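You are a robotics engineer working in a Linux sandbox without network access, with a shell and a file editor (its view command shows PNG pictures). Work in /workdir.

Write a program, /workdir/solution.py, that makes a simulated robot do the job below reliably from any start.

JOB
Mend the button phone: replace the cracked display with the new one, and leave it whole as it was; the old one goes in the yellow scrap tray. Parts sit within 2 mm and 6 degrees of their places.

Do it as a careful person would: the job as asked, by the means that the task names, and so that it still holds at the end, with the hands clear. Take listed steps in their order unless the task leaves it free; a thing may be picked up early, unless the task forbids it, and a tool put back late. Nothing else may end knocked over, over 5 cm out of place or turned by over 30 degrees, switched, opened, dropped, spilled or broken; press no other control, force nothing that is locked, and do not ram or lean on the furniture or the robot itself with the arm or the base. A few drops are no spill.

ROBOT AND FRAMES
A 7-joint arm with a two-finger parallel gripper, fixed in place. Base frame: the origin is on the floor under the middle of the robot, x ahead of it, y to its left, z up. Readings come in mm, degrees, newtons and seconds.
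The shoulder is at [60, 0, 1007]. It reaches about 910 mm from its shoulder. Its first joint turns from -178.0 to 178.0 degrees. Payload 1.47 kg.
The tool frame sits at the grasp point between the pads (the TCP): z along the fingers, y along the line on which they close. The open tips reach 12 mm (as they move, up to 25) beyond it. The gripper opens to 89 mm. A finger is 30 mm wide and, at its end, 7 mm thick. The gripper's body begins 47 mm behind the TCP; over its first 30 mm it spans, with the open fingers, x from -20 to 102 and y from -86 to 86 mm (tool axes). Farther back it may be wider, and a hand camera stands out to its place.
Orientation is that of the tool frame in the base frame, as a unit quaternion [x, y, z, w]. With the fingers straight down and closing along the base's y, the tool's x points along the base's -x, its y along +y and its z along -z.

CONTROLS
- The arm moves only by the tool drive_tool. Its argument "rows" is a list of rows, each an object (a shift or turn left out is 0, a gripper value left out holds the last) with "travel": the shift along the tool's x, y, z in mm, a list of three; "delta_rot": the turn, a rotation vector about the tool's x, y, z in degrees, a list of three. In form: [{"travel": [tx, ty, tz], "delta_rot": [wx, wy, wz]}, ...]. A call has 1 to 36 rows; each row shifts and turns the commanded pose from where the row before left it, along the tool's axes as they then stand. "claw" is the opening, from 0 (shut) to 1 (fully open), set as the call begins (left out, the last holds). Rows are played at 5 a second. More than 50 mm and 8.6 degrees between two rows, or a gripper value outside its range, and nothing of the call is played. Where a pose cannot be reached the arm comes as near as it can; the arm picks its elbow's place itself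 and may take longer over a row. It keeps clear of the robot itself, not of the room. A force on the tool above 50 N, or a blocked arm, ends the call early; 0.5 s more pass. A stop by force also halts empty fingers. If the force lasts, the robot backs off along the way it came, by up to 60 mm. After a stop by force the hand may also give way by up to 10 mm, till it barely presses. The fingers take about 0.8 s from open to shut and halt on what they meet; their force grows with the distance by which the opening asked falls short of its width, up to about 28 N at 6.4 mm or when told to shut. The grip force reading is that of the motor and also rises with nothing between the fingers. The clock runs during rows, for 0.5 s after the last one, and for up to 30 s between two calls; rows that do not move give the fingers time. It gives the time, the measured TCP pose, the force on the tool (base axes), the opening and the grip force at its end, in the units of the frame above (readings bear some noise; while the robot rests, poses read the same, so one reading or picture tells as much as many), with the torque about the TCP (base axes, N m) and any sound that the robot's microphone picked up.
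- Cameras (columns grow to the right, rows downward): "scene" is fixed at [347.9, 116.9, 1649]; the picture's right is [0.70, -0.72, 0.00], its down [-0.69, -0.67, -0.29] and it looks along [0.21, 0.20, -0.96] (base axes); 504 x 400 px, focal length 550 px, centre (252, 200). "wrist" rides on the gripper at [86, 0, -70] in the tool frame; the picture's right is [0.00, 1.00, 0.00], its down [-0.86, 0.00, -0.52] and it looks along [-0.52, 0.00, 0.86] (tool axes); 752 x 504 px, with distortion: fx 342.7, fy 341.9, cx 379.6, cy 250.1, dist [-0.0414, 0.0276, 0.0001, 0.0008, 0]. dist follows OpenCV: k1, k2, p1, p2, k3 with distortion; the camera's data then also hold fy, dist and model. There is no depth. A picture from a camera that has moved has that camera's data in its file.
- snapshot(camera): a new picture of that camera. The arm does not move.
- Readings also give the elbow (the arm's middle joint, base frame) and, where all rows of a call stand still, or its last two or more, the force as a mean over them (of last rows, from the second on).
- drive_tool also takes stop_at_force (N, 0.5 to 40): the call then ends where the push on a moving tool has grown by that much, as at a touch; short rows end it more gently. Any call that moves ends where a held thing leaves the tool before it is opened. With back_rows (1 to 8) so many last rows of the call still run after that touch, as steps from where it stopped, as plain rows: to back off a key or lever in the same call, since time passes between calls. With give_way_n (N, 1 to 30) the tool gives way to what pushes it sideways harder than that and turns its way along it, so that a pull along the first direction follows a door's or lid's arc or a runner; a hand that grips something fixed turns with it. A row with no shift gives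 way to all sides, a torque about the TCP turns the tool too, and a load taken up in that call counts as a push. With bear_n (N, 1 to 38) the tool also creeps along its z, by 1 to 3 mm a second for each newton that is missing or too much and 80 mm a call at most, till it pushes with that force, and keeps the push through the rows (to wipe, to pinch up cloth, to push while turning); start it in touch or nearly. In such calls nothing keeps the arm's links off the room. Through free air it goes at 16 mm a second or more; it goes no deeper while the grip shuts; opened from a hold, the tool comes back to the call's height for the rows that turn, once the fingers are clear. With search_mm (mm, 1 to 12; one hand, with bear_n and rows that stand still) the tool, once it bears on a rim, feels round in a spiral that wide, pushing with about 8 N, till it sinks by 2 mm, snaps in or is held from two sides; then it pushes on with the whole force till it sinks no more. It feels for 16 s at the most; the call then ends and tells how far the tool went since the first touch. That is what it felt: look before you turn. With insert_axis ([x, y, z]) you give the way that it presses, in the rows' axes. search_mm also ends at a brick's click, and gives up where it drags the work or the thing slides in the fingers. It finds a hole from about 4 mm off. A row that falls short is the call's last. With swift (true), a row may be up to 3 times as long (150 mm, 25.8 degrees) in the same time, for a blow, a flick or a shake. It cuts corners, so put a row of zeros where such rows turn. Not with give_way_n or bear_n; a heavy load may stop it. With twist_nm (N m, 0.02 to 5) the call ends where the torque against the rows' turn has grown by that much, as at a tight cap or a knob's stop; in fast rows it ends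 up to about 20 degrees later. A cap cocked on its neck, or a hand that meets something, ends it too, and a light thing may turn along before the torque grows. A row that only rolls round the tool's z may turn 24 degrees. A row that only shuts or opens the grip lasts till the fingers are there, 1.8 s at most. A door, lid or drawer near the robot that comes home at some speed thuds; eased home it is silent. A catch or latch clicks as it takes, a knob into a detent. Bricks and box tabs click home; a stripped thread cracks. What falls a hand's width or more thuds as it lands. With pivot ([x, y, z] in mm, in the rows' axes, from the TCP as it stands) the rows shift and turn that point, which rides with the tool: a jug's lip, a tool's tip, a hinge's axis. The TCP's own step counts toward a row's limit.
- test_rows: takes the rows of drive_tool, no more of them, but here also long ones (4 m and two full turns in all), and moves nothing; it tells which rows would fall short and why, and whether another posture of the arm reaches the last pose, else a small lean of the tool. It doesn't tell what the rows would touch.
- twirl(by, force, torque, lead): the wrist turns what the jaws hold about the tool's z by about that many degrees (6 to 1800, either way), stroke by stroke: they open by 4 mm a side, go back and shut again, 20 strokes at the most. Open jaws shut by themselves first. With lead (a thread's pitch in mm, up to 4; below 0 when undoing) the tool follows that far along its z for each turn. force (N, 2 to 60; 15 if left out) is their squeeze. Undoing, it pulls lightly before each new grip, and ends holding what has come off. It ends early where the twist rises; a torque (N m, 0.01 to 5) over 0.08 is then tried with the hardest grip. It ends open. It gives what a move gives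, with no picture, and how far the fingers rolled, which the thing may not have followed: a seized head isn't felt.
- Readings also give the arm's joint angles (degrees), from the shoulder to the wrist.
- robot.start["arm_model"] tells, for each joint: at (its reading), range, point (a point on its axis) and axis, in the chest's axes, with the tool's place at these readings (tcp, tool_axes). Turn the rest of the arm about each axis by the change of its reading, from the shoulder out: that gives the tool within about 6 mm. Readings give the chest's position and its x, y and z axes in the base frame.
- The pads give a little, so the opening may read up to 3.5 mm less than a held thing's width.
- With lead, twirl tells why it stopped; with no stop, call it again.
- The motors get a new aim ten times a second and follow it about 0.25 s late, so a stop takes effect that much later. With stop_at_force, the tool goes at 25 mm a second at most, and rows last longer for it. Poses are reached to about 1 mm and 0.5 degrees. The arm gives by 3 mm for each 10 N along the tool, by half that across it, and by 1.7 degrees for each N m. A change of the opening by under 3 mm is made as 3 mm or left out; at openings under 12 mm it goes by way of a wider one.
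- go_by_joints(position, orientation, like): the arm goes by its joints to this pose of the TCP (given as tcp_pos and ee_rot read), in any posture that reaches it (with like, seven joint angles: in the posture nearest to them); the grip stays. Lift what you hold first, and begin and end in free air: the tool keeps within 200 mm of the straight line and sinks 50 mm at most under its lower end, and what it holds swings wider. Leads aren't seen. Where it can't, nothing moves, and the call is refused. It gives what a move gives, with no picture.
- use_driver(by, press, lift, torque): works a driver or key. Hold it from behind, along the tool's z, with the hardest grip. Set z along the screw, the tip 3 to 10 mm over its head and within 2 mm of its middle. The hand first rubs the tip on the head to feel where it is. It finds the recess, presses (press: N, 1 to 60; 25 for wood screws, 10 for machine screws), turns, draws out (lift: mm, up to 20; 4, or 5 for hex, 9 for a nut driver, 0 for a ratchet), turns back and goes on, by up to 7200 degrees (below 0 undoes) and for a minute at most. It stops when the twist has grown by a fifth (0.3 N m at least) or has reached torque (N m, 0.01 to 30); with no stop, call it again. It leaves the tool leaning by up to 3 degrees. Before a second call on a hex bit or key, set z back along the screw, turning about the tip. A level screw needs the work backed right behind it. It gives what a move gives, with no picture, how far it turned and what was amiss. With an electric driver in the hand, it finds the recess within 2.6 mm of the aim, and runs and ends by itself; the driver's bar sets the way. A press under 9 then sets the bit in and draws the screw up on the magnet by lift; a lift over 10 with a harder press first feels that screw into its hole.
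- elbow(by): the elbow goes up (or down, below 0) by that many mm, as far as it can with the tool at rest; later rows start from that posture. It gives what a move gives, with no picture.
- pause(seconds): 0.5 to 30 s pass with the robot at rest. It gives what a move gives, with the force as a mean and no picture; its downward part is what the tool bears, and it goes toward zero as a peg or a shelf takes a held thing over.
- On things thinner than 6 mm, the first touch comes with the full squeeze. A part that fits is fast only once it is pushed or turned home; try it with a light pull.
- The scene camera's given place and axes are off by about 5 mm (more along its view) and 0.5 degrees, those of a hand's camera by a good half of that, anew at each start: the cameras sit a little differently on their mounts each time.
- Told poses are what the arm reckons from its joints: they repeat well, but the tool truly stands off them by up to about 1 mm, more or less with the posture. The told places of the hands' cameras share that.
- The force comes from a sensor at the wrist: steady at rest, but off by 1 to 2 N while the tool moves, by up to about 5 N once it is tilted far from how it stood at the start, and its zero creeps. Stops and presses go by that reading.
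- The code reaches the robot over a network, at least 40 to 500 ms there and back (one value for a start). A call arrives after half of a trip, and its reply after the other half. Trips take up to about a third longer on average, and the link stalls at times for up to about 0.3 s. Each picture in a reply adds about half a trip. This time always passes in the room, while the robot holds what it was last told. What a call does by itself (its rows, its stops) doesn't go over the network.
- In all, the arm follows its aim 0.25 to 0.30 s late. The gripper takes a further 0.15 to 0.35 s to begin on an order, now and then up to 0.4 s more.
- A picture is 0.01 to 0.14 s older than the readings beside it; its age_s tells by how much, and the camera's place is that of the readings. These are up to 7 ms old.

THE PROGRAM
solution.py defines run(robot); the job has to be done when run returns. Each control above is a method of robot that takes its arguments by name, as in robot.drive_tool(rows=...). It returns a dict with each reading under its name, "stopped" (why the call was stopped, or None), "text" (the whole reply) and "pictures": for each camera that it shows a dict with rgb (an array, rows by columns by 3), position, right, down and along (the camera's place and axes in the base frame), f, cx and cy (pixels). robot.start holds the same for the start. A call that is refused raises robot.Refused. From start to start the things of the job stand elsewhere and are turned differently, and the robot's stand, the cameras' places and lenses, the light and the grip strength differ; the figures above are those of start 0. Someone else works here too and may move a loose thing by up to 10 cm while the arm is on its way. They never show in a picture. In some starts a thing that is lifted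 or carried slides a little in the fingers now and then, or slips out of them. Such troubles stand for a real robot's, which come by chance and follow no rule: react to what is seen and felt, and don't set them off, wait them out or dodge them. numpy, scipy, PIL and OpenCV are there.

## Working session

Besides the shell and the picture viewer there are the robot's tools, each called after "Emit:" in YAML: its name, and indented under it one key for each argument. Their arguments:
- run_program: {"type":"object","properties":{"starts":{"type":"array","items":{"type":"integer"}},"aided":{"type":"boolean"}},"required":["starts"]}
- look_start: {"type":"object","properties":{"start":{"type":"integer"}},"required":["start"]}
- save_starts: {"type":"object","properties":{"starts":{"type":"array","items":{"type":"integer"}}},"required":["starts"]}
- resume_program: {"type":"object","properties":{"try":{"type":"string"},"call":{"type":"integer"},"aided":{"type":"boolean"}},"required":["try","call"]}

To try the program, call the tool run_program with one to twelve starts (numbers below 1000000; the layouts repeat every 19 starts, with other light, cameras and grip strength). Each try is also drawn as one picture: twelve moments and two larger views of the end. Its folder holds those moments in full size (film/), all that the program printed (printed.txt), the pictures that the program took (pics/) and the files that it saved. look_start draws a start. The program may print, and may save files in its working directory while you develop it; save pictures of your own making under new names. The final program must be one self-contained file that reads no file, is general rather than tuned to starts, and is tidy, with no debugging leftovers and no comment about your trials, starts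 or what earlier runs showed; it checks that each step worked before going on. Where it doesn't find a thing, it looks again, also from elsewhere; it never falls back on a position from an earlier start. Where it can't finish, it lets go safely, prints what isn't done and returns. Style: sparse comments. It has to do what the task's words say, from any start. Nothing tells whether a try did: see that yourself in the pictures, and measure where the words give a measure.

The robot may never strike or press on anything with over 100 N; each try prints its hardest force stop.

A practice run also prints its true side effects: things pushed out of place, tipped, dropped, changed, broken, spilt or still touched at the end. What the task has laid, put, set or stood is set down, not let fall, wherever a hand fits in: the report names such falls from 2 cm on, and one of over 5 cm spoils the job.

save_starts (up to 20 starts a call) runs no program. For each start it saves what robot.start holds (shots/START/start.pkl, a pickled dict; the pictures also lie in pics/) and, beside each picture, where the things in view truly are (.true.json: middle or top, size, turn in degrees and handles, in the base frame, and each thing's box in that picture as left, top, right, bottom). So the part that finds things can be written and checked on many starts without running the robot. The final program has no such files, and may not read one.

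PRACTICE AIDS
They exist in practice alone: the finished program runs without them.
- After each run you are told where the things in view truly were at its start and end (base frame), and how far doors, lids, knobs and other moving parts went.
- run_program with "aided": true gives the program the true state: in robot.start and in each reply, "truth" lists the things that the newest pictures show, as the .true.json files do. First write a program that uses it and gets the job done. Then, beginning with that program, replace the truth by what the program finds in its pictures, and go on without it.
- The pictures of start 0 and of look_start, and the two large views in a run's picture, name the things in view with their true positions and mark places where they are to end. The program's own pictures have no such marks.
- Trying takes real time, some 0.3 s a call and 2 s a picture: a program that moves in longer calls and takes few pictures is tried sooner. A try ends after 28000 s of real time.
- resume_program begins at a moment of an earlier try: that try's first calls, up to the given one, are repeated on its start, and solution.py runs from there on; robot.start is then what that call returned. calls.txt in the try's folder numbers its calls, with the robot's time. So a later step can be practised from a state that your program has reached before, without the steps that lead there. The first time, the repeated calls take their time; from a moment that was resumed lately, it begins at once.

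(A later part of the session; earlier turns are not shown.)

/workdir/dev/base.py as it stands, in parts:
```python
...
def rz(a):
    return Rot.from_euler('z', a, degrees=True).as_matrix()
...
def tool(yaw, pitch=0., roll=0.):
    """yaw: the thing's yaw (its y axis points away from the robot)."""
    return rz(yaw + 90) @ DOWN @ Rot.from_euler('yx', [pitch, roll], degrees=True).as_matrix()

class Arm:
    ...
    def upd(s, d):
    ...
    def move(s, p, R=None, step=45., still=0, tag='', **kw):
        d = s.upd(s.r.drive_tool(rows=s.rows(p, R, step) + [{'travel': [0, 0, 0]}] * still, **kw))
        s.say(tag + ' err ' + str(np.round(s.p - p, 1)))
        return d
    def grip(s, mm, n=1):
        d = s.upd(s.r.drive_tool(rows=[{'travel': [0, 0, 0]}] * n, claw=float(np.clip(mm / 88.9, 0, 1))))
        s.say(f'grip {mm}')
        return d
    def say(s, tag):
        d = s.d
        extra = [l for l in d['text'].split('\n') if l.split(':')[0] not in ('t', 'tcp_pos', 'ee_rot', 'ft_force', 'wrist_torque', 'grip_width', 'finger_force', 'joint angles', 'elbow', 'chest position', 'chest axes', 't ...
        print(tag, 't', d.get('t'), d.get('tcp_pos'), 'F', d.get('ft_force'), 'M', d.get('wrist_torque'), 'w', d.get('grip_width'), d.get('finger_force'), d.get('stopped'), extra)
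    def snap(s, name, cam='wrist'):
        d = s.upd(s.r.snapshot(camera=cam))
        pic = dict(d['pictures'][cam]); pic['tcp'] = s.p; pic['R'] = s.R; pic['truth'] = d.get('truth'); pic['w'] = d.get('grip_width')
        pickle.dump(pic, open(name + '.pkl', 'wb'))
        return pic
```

View /workdir/runs/003_start0/film.png

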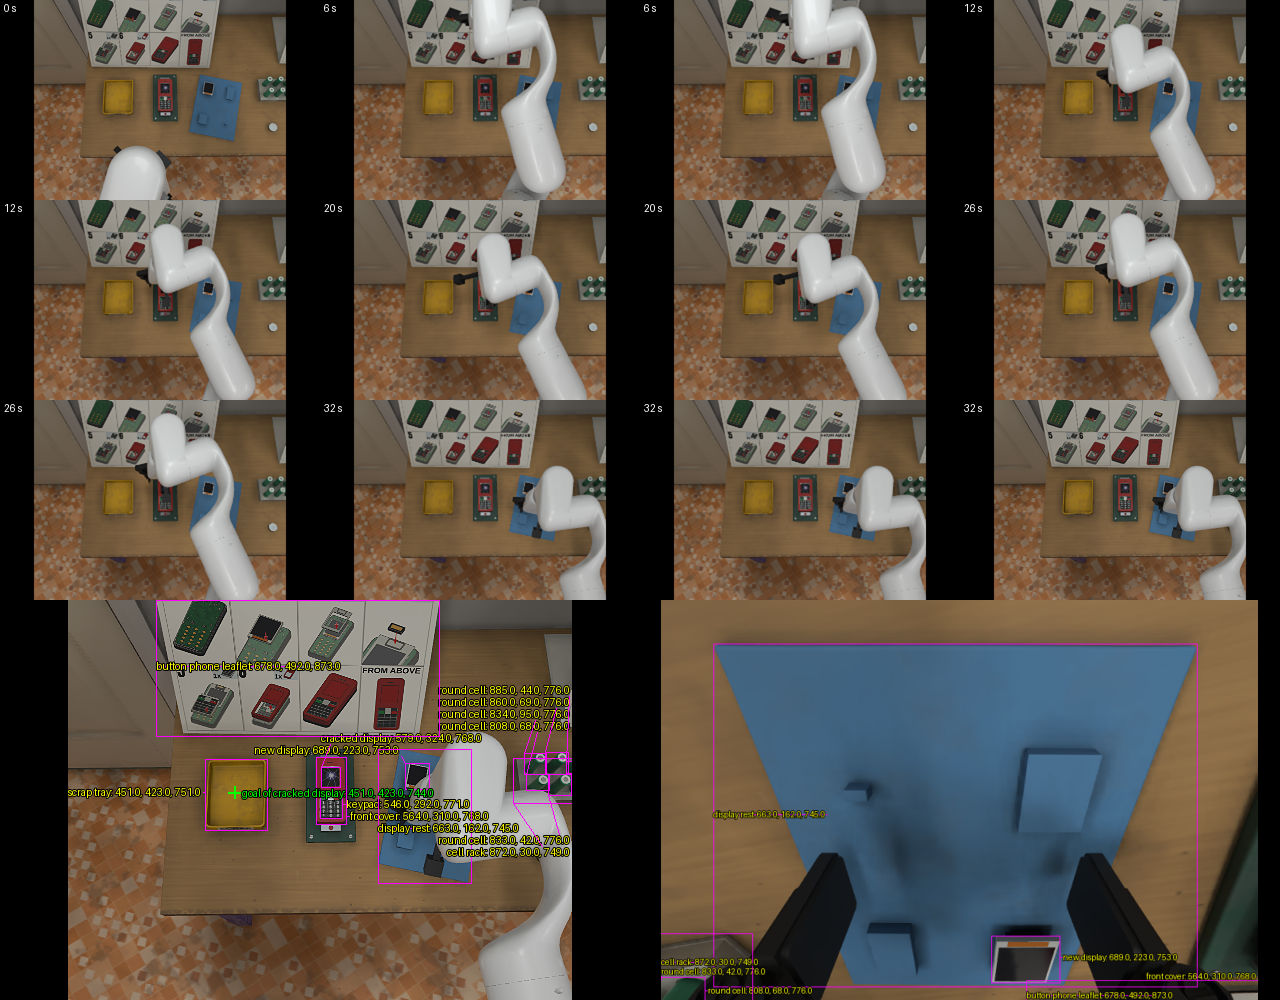

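```bash
cd /workdir; cat > dev/show.py <<'EOF'
import sys,pickle,cv2,numpy as np
# show.py out run scale cols name[:x0,y0,x1,y1] ...   (pictures turned by 180 degrees)
out,run,scale,cols=sys.argv[1],sys.argv[2],float(sys.argv[3]),int(sys.argv[4])
ims=[]
for n in sys.argv[5:]:
    box=None
    if ':' in n: n,b=n.split(':'); box=[int(v) for v in b.split(',')]
    im=pickle.load(open(f'{run}/{n}.pkl','rb'))['rgb'][::-1,::-1,::-1]
    if box: im=im[box[1]:box[3],box[0]:box[2]]
    im=cv2.resize(np.ascontiguousarray(im),None,fx=scale,fy=scale,interpolation=cv2.INTER_CUBIC)
    im=np.clip(255*(im/255.)**0.75,0,255).astype(np.uint8)
    cv2.putText(im,n,(5,18),0,0.6,(0,255,255),1)
    ims.append(im)
H=max(i.shape[0] for i in ims);W=max(i.shape[1] for i in ims)
ims=[cv2.copyMakeBorder(i,0,H-i.shape[0],0,W-i.shape[1],0) for i in ims]
while len(ims)%cols: ims.append(ims[0]*0)
cv2.imwrite('/workdir/pics/'+out+'.png',np.vstack([np.hstack(ims[i:i+cols]) for i in range(0,len(ims),cols)]))
EOF
python3 dev/show.py a runs/003_start0 1 2 leaf0 leaf1 leaf3 leaf4; python3 dev/show.py b runs/003_start0 1 2 ph1 ph2 ph4 ph5;  python3 dev/show.py c runs/003_start0 1 2 ph0 ph6 mat0 mat1
```

```text
(no output)
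```

View /workdir/pics/a.png

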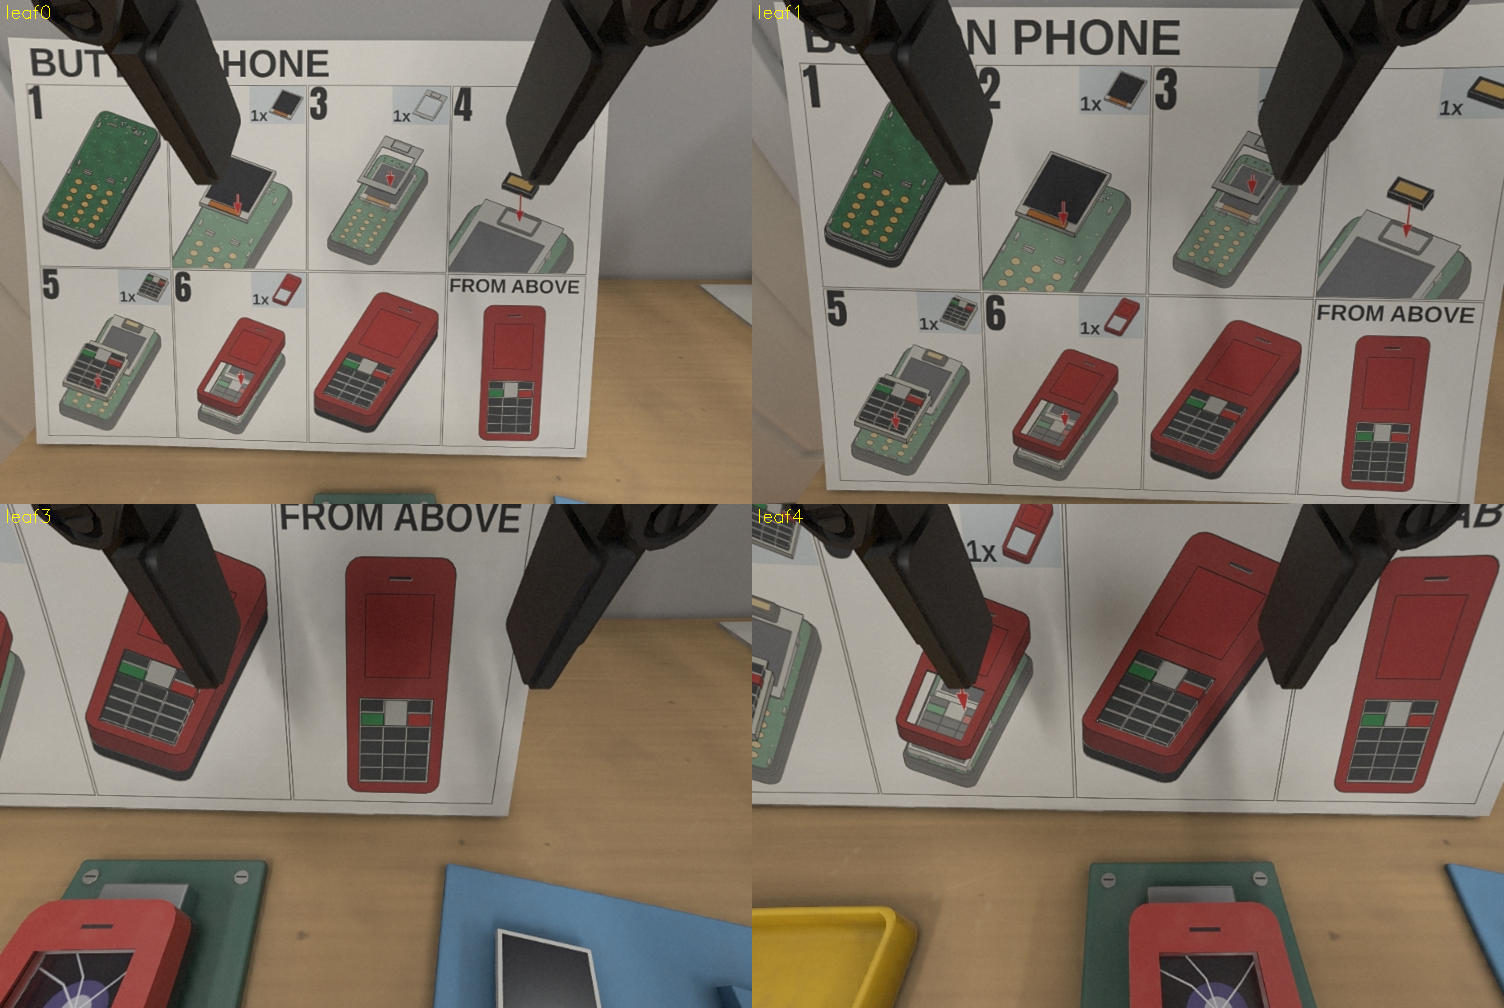

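View /workdir/pics/b.png

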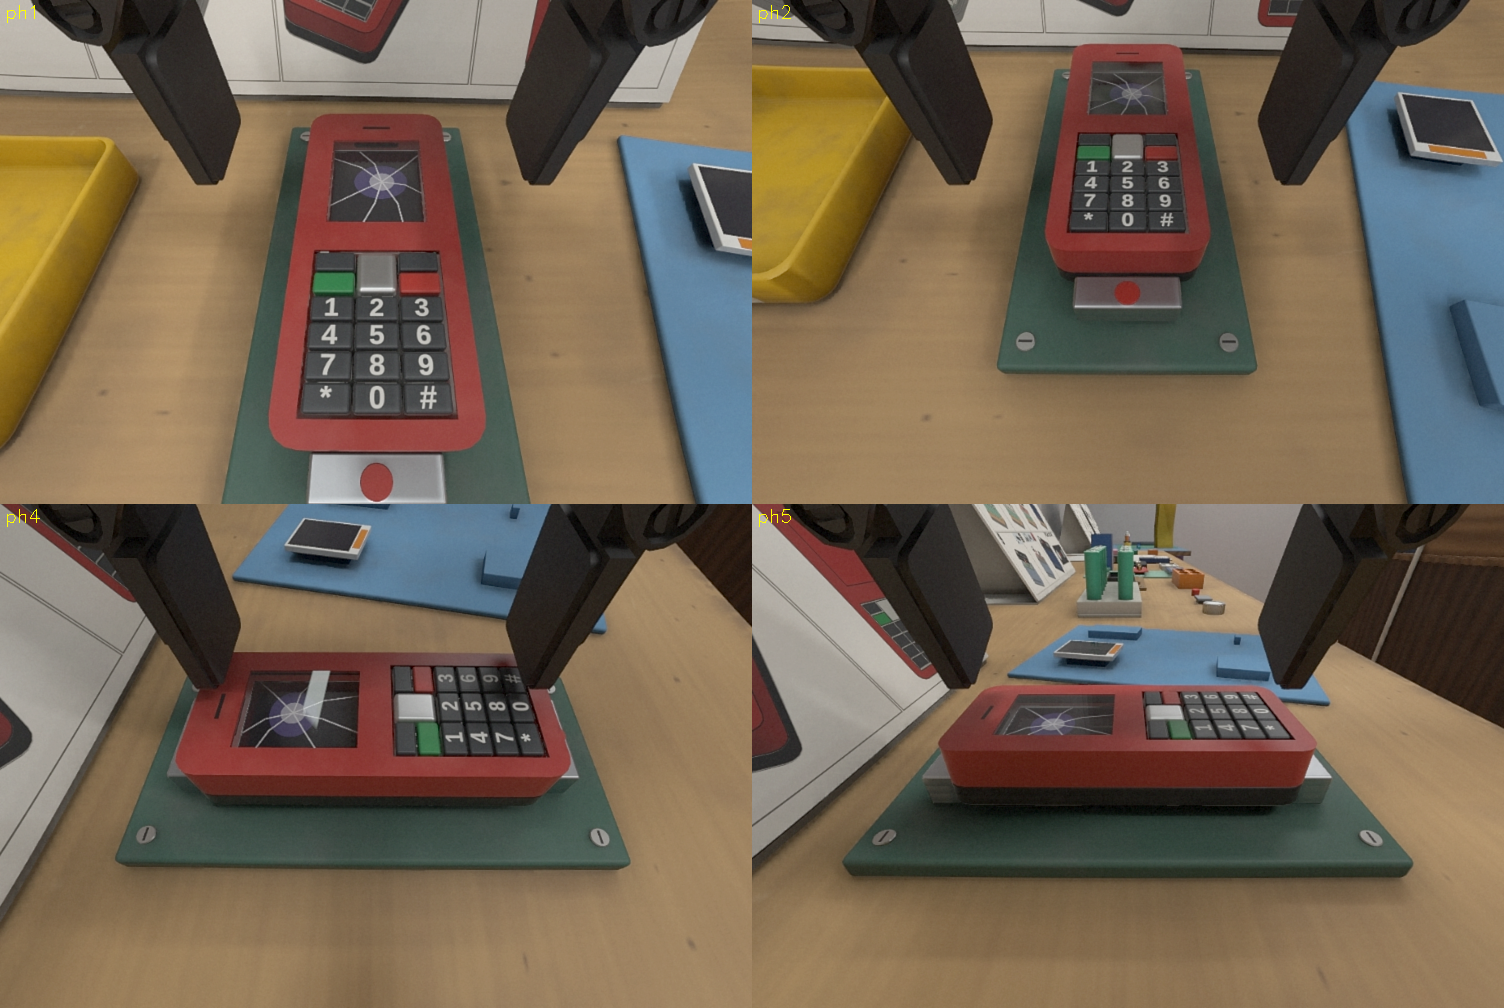

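View /workdir/pics/c.png

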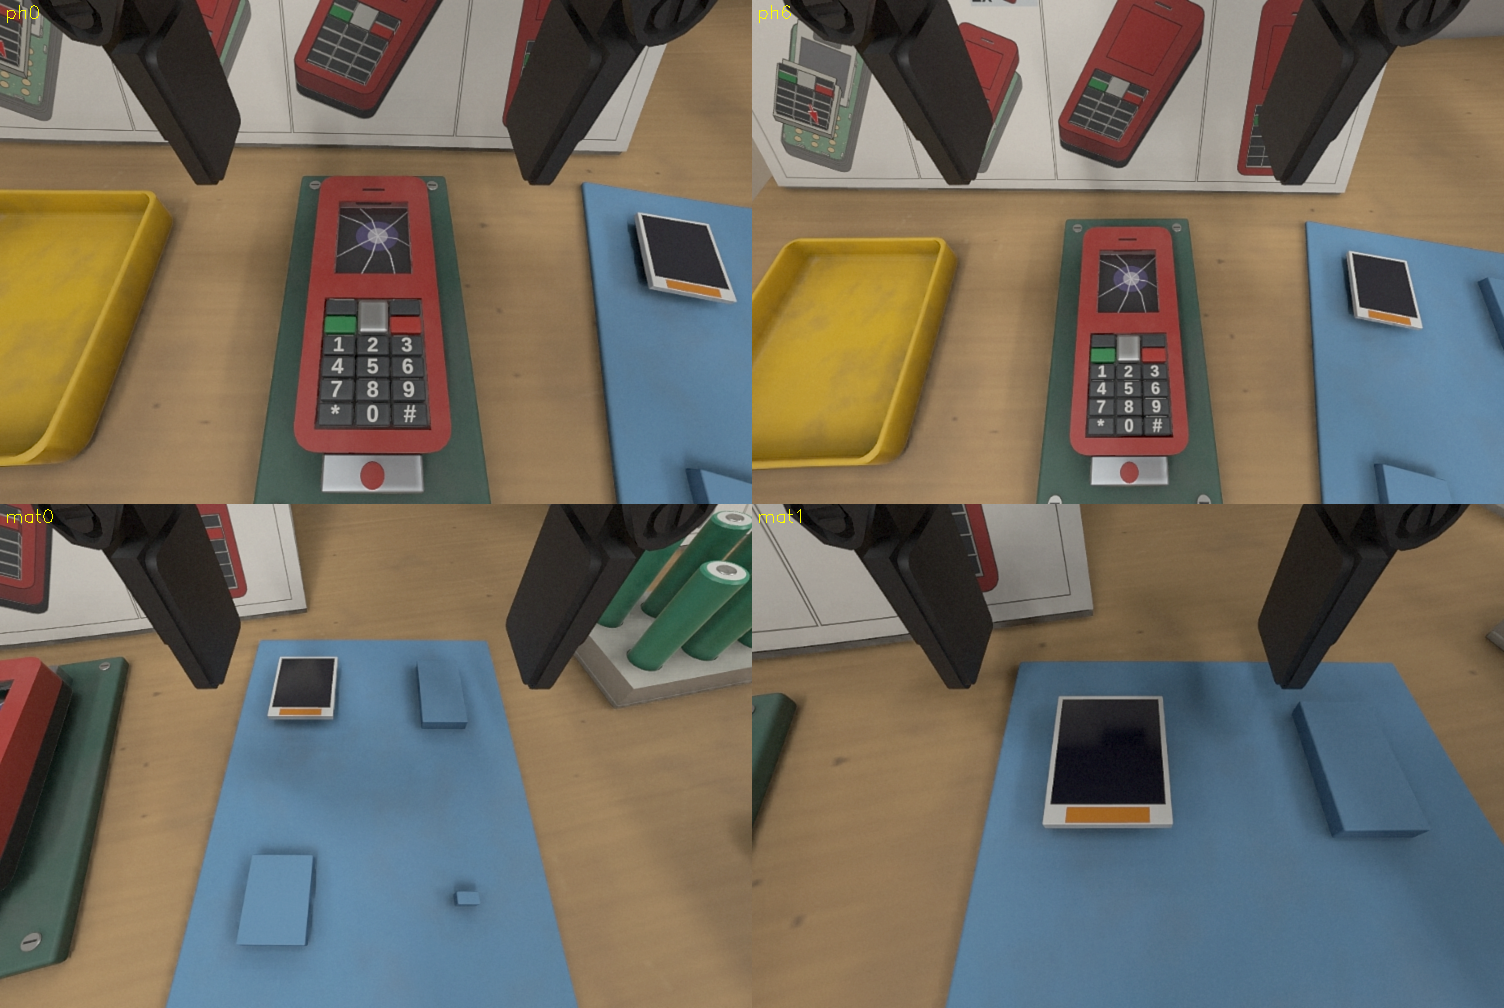

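```bash
cd /workdir; cat > dev/kin.py <<'EOF'
import pickle, numpy as np
from scipy.spatial.transform import Rotation as Rot
from scipy.optimize import least_squares
import sys; sys.path.insert(0,'/workdir/dev')
from base import *
d=pickle.load(open('/workdir/shots/0/start.pkl','rb')); M=d['arm_model']
def fk(q):
    p=np.array(M['tcp']);R=np.array(M['tool_axes']).T
    for i in range(6,-1,-1):
        r=Rot.from_rotvec(np.array(M['axis'][i])*np.radians(q[i]-M['at'][i])).as_matrix()
        p=r@(p-M['point'][i])+M['point'][i];R=r@R
    return p+d['chest position'],R
def ik(p,R,j5,q0):
    def f(q):
        a,b=fk(q); return np.r_[a-p,300*Rot.from_matrix(b@R.T).as_rotvec(),q[4]-j5]
    r=least_squares(f,q0); return r.x,r.cost
if __name__=='__main__':
  for p,yaw in (([564,310,790],-45),([494,451,790],-45),([423,380,790],-45),([423,380,900],-45),([600,416,790],-45),([747,224,780],-43),([574,283,780],-67),([487,529,780],-45)):
    print(p,yaw)
    az=np.degrees(np.arctan2(p[1],p[0]-60))
    for sg in (1,-1):
      q=np.array([az,30,0,90,0,60,165.])
      for j5 in (0,10,20,30,45):
        q,c=ik(np.array(p),tool(yaw),sg*j5,q)
        if j5 or sg>0: print('   ',np.round(q),round(c,3))
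EOF
python3 dev/kin.py
```

```text
[564, 310, 790] -45
    [ 32.  36.  -0.  98.   0.  47. 167.] 0.0
    [ 42.  36. -12.  98.  10.  47. 160.] 0.0
    [ 52.  38. -25.  97.  20.  49. 154.] 0.0
    [ 61.  42. -36.  96.  30.  52. 148.] 0.0
    [ 72.  50. -52.  95.  45.  58. 140.] 0.0
    [ 21.  36.  12.  98. -10.  47. 173.] 0.0
    [ 11.  38.  25.  97. -20.  49. 179.] 0.0
    [  2.  42.  36.  96. -30.  52. 185.] 0.0
    [ -9.  50.  52.  95. -45.  58. 193.] 0.0
[494, 451, 790] -45
    [ 46.  42.   0.  87.  -0.  51. 181.] 0.0
    [ 55.  42. -12.  87.  10.  52. 175.] 0.0
    [ 64.  44. -23.  86.  20.  53. 170.] 0.0
    [ 72.  48. -34.  86.  30.  56. 164.] 0.0
    [ 81.  55. -50.  84.  45.  62. 157.] 0.0
    [ 37.  42.  12.  87. -10.  52. 187.] 0.0
    [ 28.  44.  23.  86. -20.  53. 193.] 0.0
    [ 21.  48.  34.  86. -30.  56. 198.] 0.0
    [ 11.  55.  50.  84. -45.  62. 205.] 0.0
[423, 380, 790] -45
    [ 46.  25.  -0. 115.   0.  40. 181.] 0.0
    [ 61.  26. -15. 115.  10.  40. 174.] 0.0
    [ 74.  28. -29. 115.  20.  42. 168.] 0.0
    [ 85.  32. -41. 114.  30.  45. 161.] 0.0
    [ 97.  41. -57. 112.  45.  51. 152.] 0.0
    [ 32.  26.  15. 115. -10.  40. 188.] 0.0
    [ 19.  28.  29. 115. -20.  42. 195.] 0.0
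    [  8.  32.  41. 114. -30.  45. 202.] 0.0
    [ -5.  41.  57. 112. -45.  51. 211.] 0.0
[423, 380, 900] -45
    [ 46.  14.  -0. 110.  -0.  55. 181.] 0.0
    [ 74.  17. -30. 110.  10.  56. 174.] 0.0
    [ 92.  22. -51. 110.  20.  58. 167.] 0.0
    [103.  29. -65. 109.  30.  61. 161.] 0.0
    [110.  43. -78. 107.  45.  69. 151.] 0.0
    [ 18.  17.  30. 110. -10.  56. 188.] 0.0
    [  0.  22.  51. 110. -20.  58. 195.] 0.0
    [-10.  29.  65. 109. -30.  61. 202.] 0.0
    [-17.  43.  78. 107. -45.  69. 211.] 0.0
[600, 416, 790] -45
    [ 38.  54.   0.  65.   0.  61. 173.] 0.0
    [ 44.  55. -11.  65.  10.  61. 168.] 0.0
    [ 50.  56. -21.  64.  20.  63. 163.] 0.0
    [ 56.  59. -32.  64.  30.  65. 159.] 0.0
    [ 63.  64. -48.  62.  45.  70. 154.] 0.0
    [ 31.  55.  11.  65. -10.  61. 177.] 0.0
    [ 25.  56.  21.  64. -20.  63. 182.] 0.0
    [ 20.  59.  32.  64. -30.  65. 186.] 0.0
    [ 13.  64.  48.  62. -45.  70. 192.] 0.0
[747, 224, 780] -43
    [ 18.  73.   0.  32.   0.  75. 151.] 0.0
    [ 21.  74. -10.  32.  10.  75. 148.] 0.0
    [ 24.  74. -20.  31.  20.  76. 146.] 0.0
    [ 26.  76. -30.  30.  30.  78. 144.] 0.0
    [ 29.  79. -45.  29.  45.  81. 141.] 0.0
    [ 15.  74.  10.  32. -10.  75. 154.] 0.0
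    [ 12.  74.  20.  31. -20.  76. 156.] 0.0
    [ 10.  76.  30.  30. -30.  78. 158.] 0.0
    [  8.  79.  45.  29. -45.  81. 161.] 0.0
[574, 283, 780] -67
    [ 29.  36.  -0.  99.  -0.  45. 186.] 0.0
    [ 39.  36. -12.  99.  10.  46. 179.] 0.0
    [ 49.  38. -24.  99.  20.  47. 173.] 0.0
    [ 58.  42. -35.  98.  30.  50. 167.] 0.0
    [ 69.  50. -51.  97.  45.  56. 159.] 0.0
    [ 18.  36.  12.  99. -10.  46. 192.] 0.0
    [  9.  38.  24.  99. -20.  47. 198.] 0.0
    [ -0.  42.  35.  98. -30.  50. 204.] 0.0
    [-12.  50.  51.  97. -45.  56. 213.] 0.0
[487, 529, 780] -45
    [ 51.  55.   0.  66.   0.  60. 186.] 0.0
    [ 57.  55. -11.  66.  10.  60. 181.] 0.0
    [ 64.  57. -21.  65.  20.  61. 177.] 0.0
    [ 69.  59. -31.  65.  30.  64. 172.] 0.0
    [ 76.  65. -47.  63.  45.  69. 167.] 0.0
    [ 45.  55.  11.  66. -10.  60. 191.] 0.0
    [ 39.  57.  21.  65. -20.  61. 195.] 0.0
    [ 33.  59.  31.  65. -30.  64. 200.] 0.0
    [ 26.  65.  47.  63. -45.  69. 205.] 0.0
```

```bash
cd /workdir; python3 - <<'EOF'
s=open('dev/base.py').read()
s=s.replace("'chest axes', 'truth')]","'chest axes', 'truth', \"joints allow a turn about the tool's z of\")]").replace("d.get('stopped'), extra)","d.get('stopped'), [round(x) for x in d.get('joint angles', [])], extra)")
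s+='''
def tip(w):
    return 12 + np.sqrt(55 ** 2 - (35.465 - (88.9 - w) / 2) ** 2) - 42.04
'''
open('dev/base.py','w').write(s)
EOF
cat > dev/e2.py <<'EOF'
def run(robot):
    a = Arm(robot)
    c = np.array(a.T['front cover']['centre']); yaw = a.T['front cover']['yaw']
    P = lambda x, y, z: c * [1, 1, 0] + rz(yaw) @ [x, y, z]
    R = tool(yaw)
    a.upd(robot.go_by_joints(position=P(0, -30, 930).tolist(), orientation=Rot.from_matrix(R).as_quat().tolist(), like=[60, 35, -36, 96, 30, 60, 150]))
    a.say('joints')
    for w in (88.9, 49, 34, 0):
        a.grip(w)
        a.move(P(-90, -110, 775), R)
        a.move(P(-90, -110, 745), R, step=1.0, stop_at_force=3, tag=f'touch {w} {740+tip(w):.1f}')
        a.upd(robot.pause(seconds=0.5)); a.say('pause')
        a.move(P(-90, -110, 790), R)
    a.move(P(-90, -110, 840), R)
    a.grip(62)
    a.move(P(0, 0, 840), R)
    for i in range(3): a.move(P(0, 0, 810), R, still=i)
    g = P(0, 0, 764 + tip(49))
    a.move(g, R, step=5)
    a.move(g, R)
    a.snap('pre')
    a.grip(40)
    a.snap('held')
    for i in range(10):
        a.upd(robot.drive_tool(rows=[{'travel': [0, 0, -1.0]}])); a.say('pull')
    a.move(P(0, 0, 840), R, step=10)
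    a.snap('lifted')
    a.move(P(-90, -125, 840), R)
    a.snap('carried')
    a.move(P(-90, -125, 772), R)
    a.move(P(-90, -125, 755), R, step=1, stop_at_force=3)
    a.grip(62)
    a.move(P(-90, -125, 840), R)
    a.grip(89)
    def look(cam, pitch, name, dy=0):
        R = tool(yaw + dy, pitch)
        d = a.move(cam - R @ [86, 0, -70], R, tag=name)
        a.snap(name)
    look(P(0, -60, 900), 0, 'ph0')
    look(P(0, -60, 862), 0, 'ph1')
    look(P(0, -20, 862), 0, 'ph2')
    look(P(0, -120, 862), 0, 'ph3')
    look(P(-70, 0, 900), 0, 'ph4a', 60)
    look(P(60, 0, 862), 0, 'ph4', 90)
    look(P(110, 0, 825), -25, 'ph5', 90)
    look(P(110, 0, 900), 0, 'ph6', 90)
    for t in a.T.values(): print(t)
EOF
cat dev/base.py dev/e2.py > solution.py
```

```text
(no output)
```

Emit:
run_program:
  starts: [0]
  aided: true

```text
start 0: the program ran to its end; ended at 83 s after 67 calls; force stops 0; side effects: none; picture: runs/004_start0/film.png
truly, at the start (base frame, mm): new display middle [689.0, 223.0, 753.0], turned -58.0 degrees; display bezel middle [582.0, 327.0, 769.0], turned -45.0 degrees; keypad middle [546.0, 292.0, 771.0], turned -45.0 degrees; front cover middle [564.0, 310.0, 768.0], turned -45.0 degrees; cracked display middle [579.0, 324.0, 768.0], turned -45.0 degrees; yellow scrap tray top [451.0, 423.0, 744.0], turned -45.0 degrees; scrap tray middle [451.0, 423.0, 751.0], turned -45.0 degrees; display rest middle [663.0, 162.0, 745.0], turned -58.0 degrees
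truly, at the end (base frame, mm): new display middle [689.0, 223.0, 753.0], turned -58.0 degrees; display bezel middle [582.0, 327.0, 769.0], turned -45.0 degrees; earpiece middle [598.0, 344.0, 772.0], turned -45.0 degrees; keypad middle [546.0, 292.0, 771.0], turned -45.0 degrees; front cover middle [413.0, 285.0, 746.0], turned -45.0 degrees; cracked display middle [579.0, 324.0, 768.0], turned -45.0 degrees; yellow scrap tray top [451.0, 423.0, 744.0], turned -45.0 degrees; display rest middle [663.0, 162.0, 745.0], turned -58.0 degrees; scrap tray middle [451.0, 423.0, 751.0], turned -45.0 degrees; button phone leaflet middle [678.0, 492.0, 873.0], turned -46.0 degrees; round cell middle [808.0, 68.0, 776.0], turned -45.0 degrees; round cell middle [834.0, 95.0, 776.0], turned -45.0 degrees; torch lens middle [738.0, -19.0, 746.0], turned -45.0 degrees; round cell middle [833.0, 42.0, 776.0], turned -45.0 degrees; round cell middle [860.0, 69.0, 776.0], turned -45.0 degrees; round cell middle [885.0, 44.0, 776.0], turned -45.0 degrees
ph3 err [ 0.  -1.3 -0.2] t 75.2 [540.0, 284.7, 791.8] F [0.2, 0.4, 0.1] M [-0.07, 0.04, -0.01] w 88.8 0.0 None [64, 36, -37, 106, 29, 48, 147] []
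ph4a err [ 0.5 -0.4  0.2] t 77.6 [492.7, 442.2, 830.2] F [0.3, -0.4, -0.3] M [0.06, 0.05, 0.01] w 88.8 0.1 None [64, 39, -23, 88, 17, 57, 111] []
ph4 err [0.3 1.8 0.1] t 80.0 [545.9, 330.2, 792.1] F [0.1, 0.0, -0.1] M [0.0, 0.02, -0.01] w 88.8 0.0 None [50, 36, -18, 99, 14, 48, 70] []
ph5 err [0.6 0.  0.8] t 81.7 [566.3, 308.3, 798.7] F [0.4, -0.3, 0.0] M [0.02, 0.03, -0.01] w 88.8 0.1 None [29, 42, -8, 85, 31, 66, 51] []
ph6 err [-0.3 -0.7 -0.7] t 83.3 [580.7, 292.3, 829.3] F [0.0, -0.4, -0.7] M [0.02, 0.01, -0.01] w 88.8 0.1 None [46, 35, -20, 94, 14, 54, 65] []
{'name': 'new display', 'centre': [689.0, 223.0, 753.0], 'size': [34.0, 44.0, 3.0], 'yaw': -58.0, 'tilt': 0, 'foot_top_z': [751.0, 754.0]}
{'name': 'display bezel', 'centre': [582.0, 327.0, 769.0], 'size': [37.0, 56.0, 5.0], 'yaw': -45.0, 'tilt': 0, 'foot_top_z': [766.0, 771.0]}
{'name': 'keypad', 'centre': [546.0, 292.0, 771.0], 'size': [40.0, 53.0, 10.0], 'yaw': -45.0, 'tilt': 0, 'foot_top_z': [766.0, 776.0]}
{'name': 'front cover', 'centre': [413.0, 285.0, 746.0], 'size': [49.0, 113.0, 13.0], 'yaw': -45.0, 'tilt': 0, 'foot_top_z': [740.0, 753.0]}
{'name': 'cracked display', 'centre': [579.0, 324.0, 768.0], 'size': [34.0, 44.0, 3.0], 'yaw': -45.0, 'tilt': 0, 'foot_top_z': [766.0, 769.0]}
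{'name': 'yellow scrap tray', 'top': [451.0, 423.0, 744.0], 'size': [92.0, 112.0], 'yaw': -45.0}
{'name': 'scrap tray', 'centre': [451.0, 423.0, 751.0], 'size': [100.0, 120.0, 22.0], 'yaw': -45.0, 'tilt': 0, 'foot_top_z': [740.0, 762.0]}
{'name': 'display rest', 'centre': [663.0, 162.0, 745.0], 'size': [150.0, 210.0, 11.0], 'yaw': -58.0, 'tilt': 0, 'foot_top_z': [740.0, 751.0]}
{'name': 'button phone leaflet', 'centre': [678.0, 492.0, 873.0], 'size': [420.0, 193.0, 265.0], 'yaw': -46.0, 'tilt': 0, 'foot_top_z': [740.0, 1005.0]}
{'name': 'round cell', 'centre': [885.0, 44.0, 776.0], 'size': [18.0, 18.0, 65.0], 'yaw': -45.0, 'tilt': 0, 'foot_top_z': [744.0, 809.0]}
{'name': 'torch lens', 'centre': [738.0, -19.0, 746.0], 'size': [27.0, 27.0, 12.0], 'yaw': -45.0, 'tilt': 0, 'foot_top_z': [740.0, 752.0]}
{'name': 'earpiece', 'centre': [598.0, 344.0, 772.0], 'size': [14.0, 7.0, 3.0], 'yaw': -45.0, 'tilt': 0, 'foot_top_z': [770.0, 773.0]}
{'name': 'cell rack', 'centre': [872.0, 30.0, 749.0], 'size': [184.0, 76.0, 18.0], 'yaw': -45.0, 'tilt': 0, 'foot_top_z': [740.0, 758.0]}
```

```bash
cd /workdir; cut -c1-330 runs/004_start0/printed.txt | head -56; python3 dev/show.py a runs/004_start0 1 2 pre held lifted carried; python3 dev/show.py b runs/004_start0 1 2 ph1 ph2 ph4 ph5
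```

```text
joints t 6.5 [542.9, 288.2, 929.7] F [0.0, -0.1, 0.0] M [0.01, 0.0, 0.0] w 88.8 0.1 None [68, 26, -45, 97, 20, 65, 153] []
grip 88.9 t 7.3 [542.8, 288.1, 929.8] F [0.0, -0.2, 0.1] M [0.03, 0.0, 0.0] w 88.8 0.2 None [68, 26, -45, 98, 20, 65, 153] ['mean force: [-0.09, -0.17, -0.03]']
 err [0.5 0.8 0.1] t 8.9 [423.1, 296.7, 775.1] F [0.1, -0.4, -0.1] M [0.05, 0.03, 0.01] w 88.8 0.0 None [78, 24, -38, 128, 26, 36, 156] []
touch 88.9 752.0 err [0.5 0.5 7.2] t 14.5 [423.1, 296.4, 752.2] F [0.0, 0.0, 0.3] M [0.01, 0.0, 0.01] w 88.8 0.0 stopped in row 25: the force on the tool changed by as much as was asked; the commanded pose now lies on the row's line, as far along as the tool got [76, 27, -36, 128, 29, 33, 154] ["stopped in row 25: the force on t
pause t 15.6 [423.1, 296.4, 752.2] F [0.0, -0.1, 0.3] M [0.01, 0.01, 0.0] w 88.8 0.0 None [76, 27, -36, 128, 29, 33, 153] ['mean force: [-0.04, -0.06, 0.28]']
 err [-1.  -0.1 -0.3] t 16.5 [421.6, 295.8, 789.7] F [-0.1, 0.0, -0.1] M [-0.01, -0.01, 0.0] w 88.8 0.1 None [80, 21, -40, 128, 22, 37, 158] []
grip 49 t 17.9 [421.9, 295.7, 789.8] F [0.0, -0.1, -0.1] M [0.01, 0.01, 0.0] w 48.7 0.2 None [80, 22, -40, 128, 22, 37, 158] ['mean force: [0.04, -0.15, -0.07]']
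 err [0.4 0.2 0.4] t 18.8 [423.0, 296.1, 775.4] F [0.4, -0.2, 0.0] M [0.02, 0.05, 0.01] w 48.7 0.0 None [78, 24, -38, 128, 25, 36, 156] []
touch 49 762.7 err [ 0.4  0.4 18.1] t 22.4 [423.0, 296.3, 763.1] F [-0.2, -0.4, 0.7] M [0.03, 0.01, 0.0] w 48.7 0.0 stopped in row 15: the force on the tool changed by as much as was asked; the commanded pose now lies on the row's line, as far along as the tool got [77, 25, -37, 128, 27, 35, 155] ["stopped in row 15: the force o
pause t 23.5 [423.1, 296.3, 763.1] F [0.1, -0.4, 0.3] M [0.05, 0.02, 0.0] w 48.7 0.1 None [77, 25, -37, 128, 27, 35, 155] ['mean force: [0.01, -0.38, 0.35]']
 err [-1.1 -0.2 -0.5] t 24.4 [421.5, 295.7, 789.5] F [0.1, -0.1, -0.1] M [0.02, 0.02, -0.02] w 48.7 0.0 None [79, 21, -40, 128, 23, 38, 158] []
grip 34 t 25.6 [422.2, 295.7, 790.1] F [0.1, -0.1, 0.1] M [0.01, 0.02, -0.01] w 34.0 0.0 None [79, 21, -40, 128, 23, 38, 158] ['mean force: [0.18, -0.13, 0.09]']
 err [-0.1 -0.3  0.1] t 26.4 [422.5, 295.6, 775.1] F [0.3, -0.2, 0.0] M [0.03, 0.05, 0.0] w 34.0 0.1 None [78, 24, -38, 128, 25, 36, 156] []
touch 34 764.4 err [ 0.3 -0.2 19.8] t 29.5 [422.9, 295.7, 764.8] F [0.0, -0.1, 0.3] M [0.01, 0.04, 0.01] w 34.0 0.0 stopped in row 12: the force on the tool changed by as much as was asked; the commanded pose now lies on the row's line, as far along as the tool got [77, 25, -37, 128, 27, 35, 155] ["stopped in row 12: the force o
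pause t 30.6 [422.9, 295.7, 764.8] F [0.1, -0.1, 0.1] M [0.01, 0.03, 0.01] w 34.0 0.1 None [77, 25, -37, 128, 27, 35, 155] ['mean force: [0.07, -0.11, 0.07]']
 err [-0.6 -0.1 -0.1] t 31.6 [422.0, 295.8, 789.9] F [0.2, -0.6, -0.1] M [0.07, 0.03, -0.01] w 34.0 0.0 None [80, 21, -40, 128, 22, 37, 158] []
grip 0 t 33.0 [422.0, 295.8, 789.8] F [0.1, -0.5, -0.2] M [0.07, 0.02, -0.01] w 0.0 22.8 None [80, 21, -40, 128, 22, 37, 158] ['mean force: [0.19, -0.39, -0.16]']
 err [ 0.   0.2 -0.1] t 33.8 [422.6, 296.1, 774.9] F [0.2, -0.3, 0.0] M [0.04, 0.05, 0.0] w 0.0 22.8 None [77, 24, -38, 128, 25, 36, 156] []
touch 0 764.2 err [-0.3  0.2 19.3] t 37.0 [422.3, 296.1, 764.3] F [-0.4, -0.3, 0.5] M [0.04, -0.01, 0.0] w 0.0 23.1 stopped in row 13: the force on the tool changed by as much as was asked; the commanded pose now lies on the row's line, as far along as the tool got [76, 25, -36, 128, 27, 35, 155] ["stopped in row 13: the force o
pause t 38.1 [422.4, 296.2, 764.3] F [-0.2, -0.2, 0.3] M [0.04, -0.01, 0.0] w 0.0 22.8 None [76, 25, -36, 128, 27, 35, 155] ['mean force: [-0.26, -0.26, 0.33]']
 err [-0.5  0.1 -0.3] t 39.0 [422.1, 296.0, 789.7] F [0.4, -0.1, 0.0] M [0.03, 0.09, 0.0] w 0.0 22.5 None [79, 21, -40, 128, 22, 37, 158] []
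 err [ 0.5 -0.4  0.3] t 40.0 [423.1, 295.5, 840.3] F [0.1, -0.2, 0.1] M [0.03, 0.02, -0.01] w 0.0 22.3 None [83, 14, -44, 127, 14, 44, 164] []
grip 62 t 41.6 [423.5, 295.3, 840.3] F [0.2, -0.3, -0.1] M [0.05, 0.04, -0.02] w 61.9 0.1 None [83, 14, -44, 127, 14, 44, 164] ['mean force: [0.12, -0.28, -0.09]']
 err [-0.3  0.4 -0.8] t 43.1 [563.7, 310.4, 839.2] F [0.1, 0.4, -0.1] M [-0.03, 0.03, 0.0] w 61.9 0.2 None [62, 37, -37, 95, 26, 57, 151] []
 err [ 0.3 -0.6  0.2] t 44.1 [564.3, 309.4, 810.2] F [0.2, -0.2, -0.1] M [0.03, 0.03, -0.01] w 61.9 0.1 None [60, 39, -35, 96, 28, 53, 149] []
 err [-0.7  0.1  0.5] t 45.1 [563.3, 310.1, 810.5] F [0.3, -0.2, -0.1] M [0.02, 0.05, -0.01] w 61.9 0.1 None [61, 39, -36, 96, 27, 53, 149] []
 err [ 1.2  0.4 -0.5] t 46.4 [565.2, 310.4, 809.5] F [0.0, -0.2, 0.0] M [0.02, 0.02, 0.0] w 61.9 0.1 None [61, 40, -36, 95, 27, 54, 150] ['mean force: [0.11, -0.23, -0.08]']
 err [-0.1  0.3 -0.1] t 48.0 [563.9, 310.3, 786.6] F [0.1, -0.4, 0.1] M [0.07, 0.01, 0.01] w 61.9 0.0 None [60, 42, -34, 97, 29, 51, 148] []
 err [-0.1  0.3 -0.1] t 48.8 [563.9, 310.3, 786.6] F [0.2, -0.2, 0.1] M [0.03, 0.03, 0.0] w 61.9 0.1 None [60, 42, -34, 97, 29, 51, 149] []
grip 40 t 50.2 [564.3, 309.8, 786.8] F [1.4, -1.3, 0.1] M [0.01, 0.01, 0.0] w 48.7 23.3 None [60, 42, -34, 97, 29, 51, 149] ['mean force: [0.67, -0.74, 0.09]']
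pull t 51.2 [564.3, 309.8, 786.8] F [1.7, -0.6, -0.2] M [0.01, -0.02, -0.01] w 48.7 23.5 None [60, 42, -34, 97, 29, 51, 149] []
pull t 52.0 [564.3, 309.8, 786.8] F [1.9, -0.1, -2.9] M [0.03, -0.02, 0.0] w 48.7 23.9 None [60, 42, -34, 97, 29, 51, 149] []
pull t 53.0 [564.1, 310.1, 789.9] F [-0.1, -0.7, -1.3] M [0.11, -0.01, 0.0] w 48.7 23.7 None [60, 41, -34, 97, 29, 51, 149] ['heard: pop']
pull t 53.9 [563.5, 308.9, 791.0] F [-0.1, -0.2, -0.3] M [0.04, 0.0, -0.02] w 48.7 23.4 None [60, 41, -34, 97, 29, 51, 149] []
pull t 54.7 [564.3, 309.4, 792.0] F [0.4, 0.0, -0.2] M [0.0, 0.07, -0.01] w 48.7 23.2 None [60, 41, -34, 97, 28, 51, 149] []
pull t 55.5 [563.6, 309.3, 793.2] F [0.1, -0.4, -0.1] M [0.06, 0.03, -0.01] w 48.7 23.1 None [60, 41, -35, 97, 28, 51, 149] []
pull t 56.4 [563.5, 309.4, 794.0] F [0.2, -0.2, -0.4] M [0.03, 0.03, -0.02] w 48.7 23.2 None [60, 41, -35, 97, 28, 51, 149] []
pull t 57.4 [563.7, 309.2, 795.2] F [0.1, -0.3, -0.2] M [0.03, 0.02, -0.01] w 48.7 23.2 None [60, 41, -35, 97, 28, 52, 149] []
pull t 58.2 [563.6, 309.3, 796.2] F [0.2, -0.3, -0.1] M [0.06, 0.04, -0.01] w 48.7 23.4 None [60, 41, -35, 97, 28, 52, 149] []
pull t 59.2 [563.5, 309.3, 797.3] F [0.2, -0.5, -0.3] M [0.07, 0.04, -0.01] w 48.7 23.6 None [60, 40, -35, 97, 28, 52, 149] []
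 err [ 0.9  0.4 -0.8] t 60.9 [564.9, 310.4, 839.2] F [0.2, -0.1, 0.2] M [0.01, 0.03, -0.01] w 48.7 23.3 None [61, 37, -37, 95, 25, 57, 151] []
 err [-0.6 -0.1 -0.2] t 62.5 [411.4, 285.2, 839.8] F [0.3, -0.2, -0.1] M [0.03, 0.07, -0.01] w 48.7 23.8 None [84, 11, -46, 130, 12, 43, 165] []
 err [ 0.3 -0.3  0.4] t 63.7 [412.3, 285.0, 772.4] F [0.0, 0.0, -0.1] M [0.01, -0.01, -0.01] w 48.7 23.1 None [78, 22, -38, 131, 24, 34, 156] []
 err [ 0.4 -0.2  9.8] t 66.3 [412.4, 285.1, 764.8] F [0.2, -0.2, 0.2] M [0.04, 0.01, 0.0] w 48.7 23.2 stopped in row 10: the force on the tool changed by as much as was asked; the commanded pose now lies on the row's line, as far along as the tool got [78, 23, -37, 131, 26, 33, 156] ["stopped in row 10: the force on the tool cha
grip 62 t 67.7 [412.4, 285.1, 764.8] F [0.2, -0.1, 0.2] M [0.01, 0.05, 0.0] w 62.4 0.1 None [78, 23, -37, 131, 26, 33, 156] ['mean force: [0.17, -0.18, 0.17]']
 err [-0.2 -0.5 -0.6] t 68.9 [411.8, 284.8, 839.4] F [0.2, 0.0, 0.2] M [0.0, 0.02, -0.01] w 62.4 0.2 None [84, 11, -46, 131, 11, 42, 166] []
grip 89 t 70.3 [411.6, 284.7, 839.4] F [0.2, 0.0, 0.0] M [0.0, 0.03, -0.01] w 88.8 0.1 None [84, 11, -46, 131, 11, 42, 166] ['mean force: [0.14, -0.02, -0.08]']
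ph0 err [0.2 0.3 0.2] t 71.8 [582.6, 328.7, 830.2] F [0.4, 0.1, 0.3] M [0.0, 0.05, -0.01] w 88.8 0.0 None [59, 42, -35, 87, 27, 59, 151] []
ph1 err [0.9 0.3 1.9] t 72.7 [583.3, 328.7, 793.9] F [0.4, 0.1, 0.4] M [-0.03, 0.08, 0.0] w 88.8 0.1 None [58, 45, -34, 89, 29, 55, 150] []
ph2 err [-1.1  0.5 -1.4] t 73.8 [609.6, 357.2, 790.6] F [0.0, 0.0, -0.2] M [0.0, 0.0, -0.01] w 88.8 0.1 None [54, 53, -32, 75, 29, 60, 154] []
ph3 err [ 0.  -1.3 -0.2] t 75.2 [540.0, 284.7, 791.8] F [0.2, 0.4, 0.1] M [-0.07, 0.04, -0.01] w 88.8 0.0 None [64, 36, -37, 106, 29, 48, 147] []
ph4a err [ 0.5 -0.4  0.2] t 77.6 [492.7, 442.2, 830.2] F [0.3, -0.4, -0.3] M [0.06, 0.05, 0.01] w 88.8 0.1 None [64, 39, -23, 88, 17, 57, 111] []
ph4 err [0.3 1.8 0.1] t 80.0 [545.9, 330.2, 792.1] F [0.1, 0.0, -0.1] M [0.0, 0.02, -0.01] w 88.8 0.0 None [50, 36, -18, 99, 14, 48, 70] []
ph5 err [0.6 0.  0.8] t 81.7 [566.3, 308.3, 798.7] F [0.4, -0.3, 0.0] M [0.02, 0.03, -0.01] w 88.8 0.1 None [29, 42, -8, 85, 31, 66, 51] []
ph6 err [-0.3 -0.7 -0.7] t 83.3 [580.7, 292.3, 829.3] F [0.0, -0.4, -0.7] M [0.02, 0.01, -0.01] w 88.8 0.1 None [46, 35, -20, 94, 14, 54, 65] []
{'name': 'new display', 'centre': [689.0, 223.0, 753.0], 'size': [34.0, 44.0, 3.0], 'yaw': -58.0, 'tilt': 0, 'foot_top_z': [751.0, 754.0]}
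```

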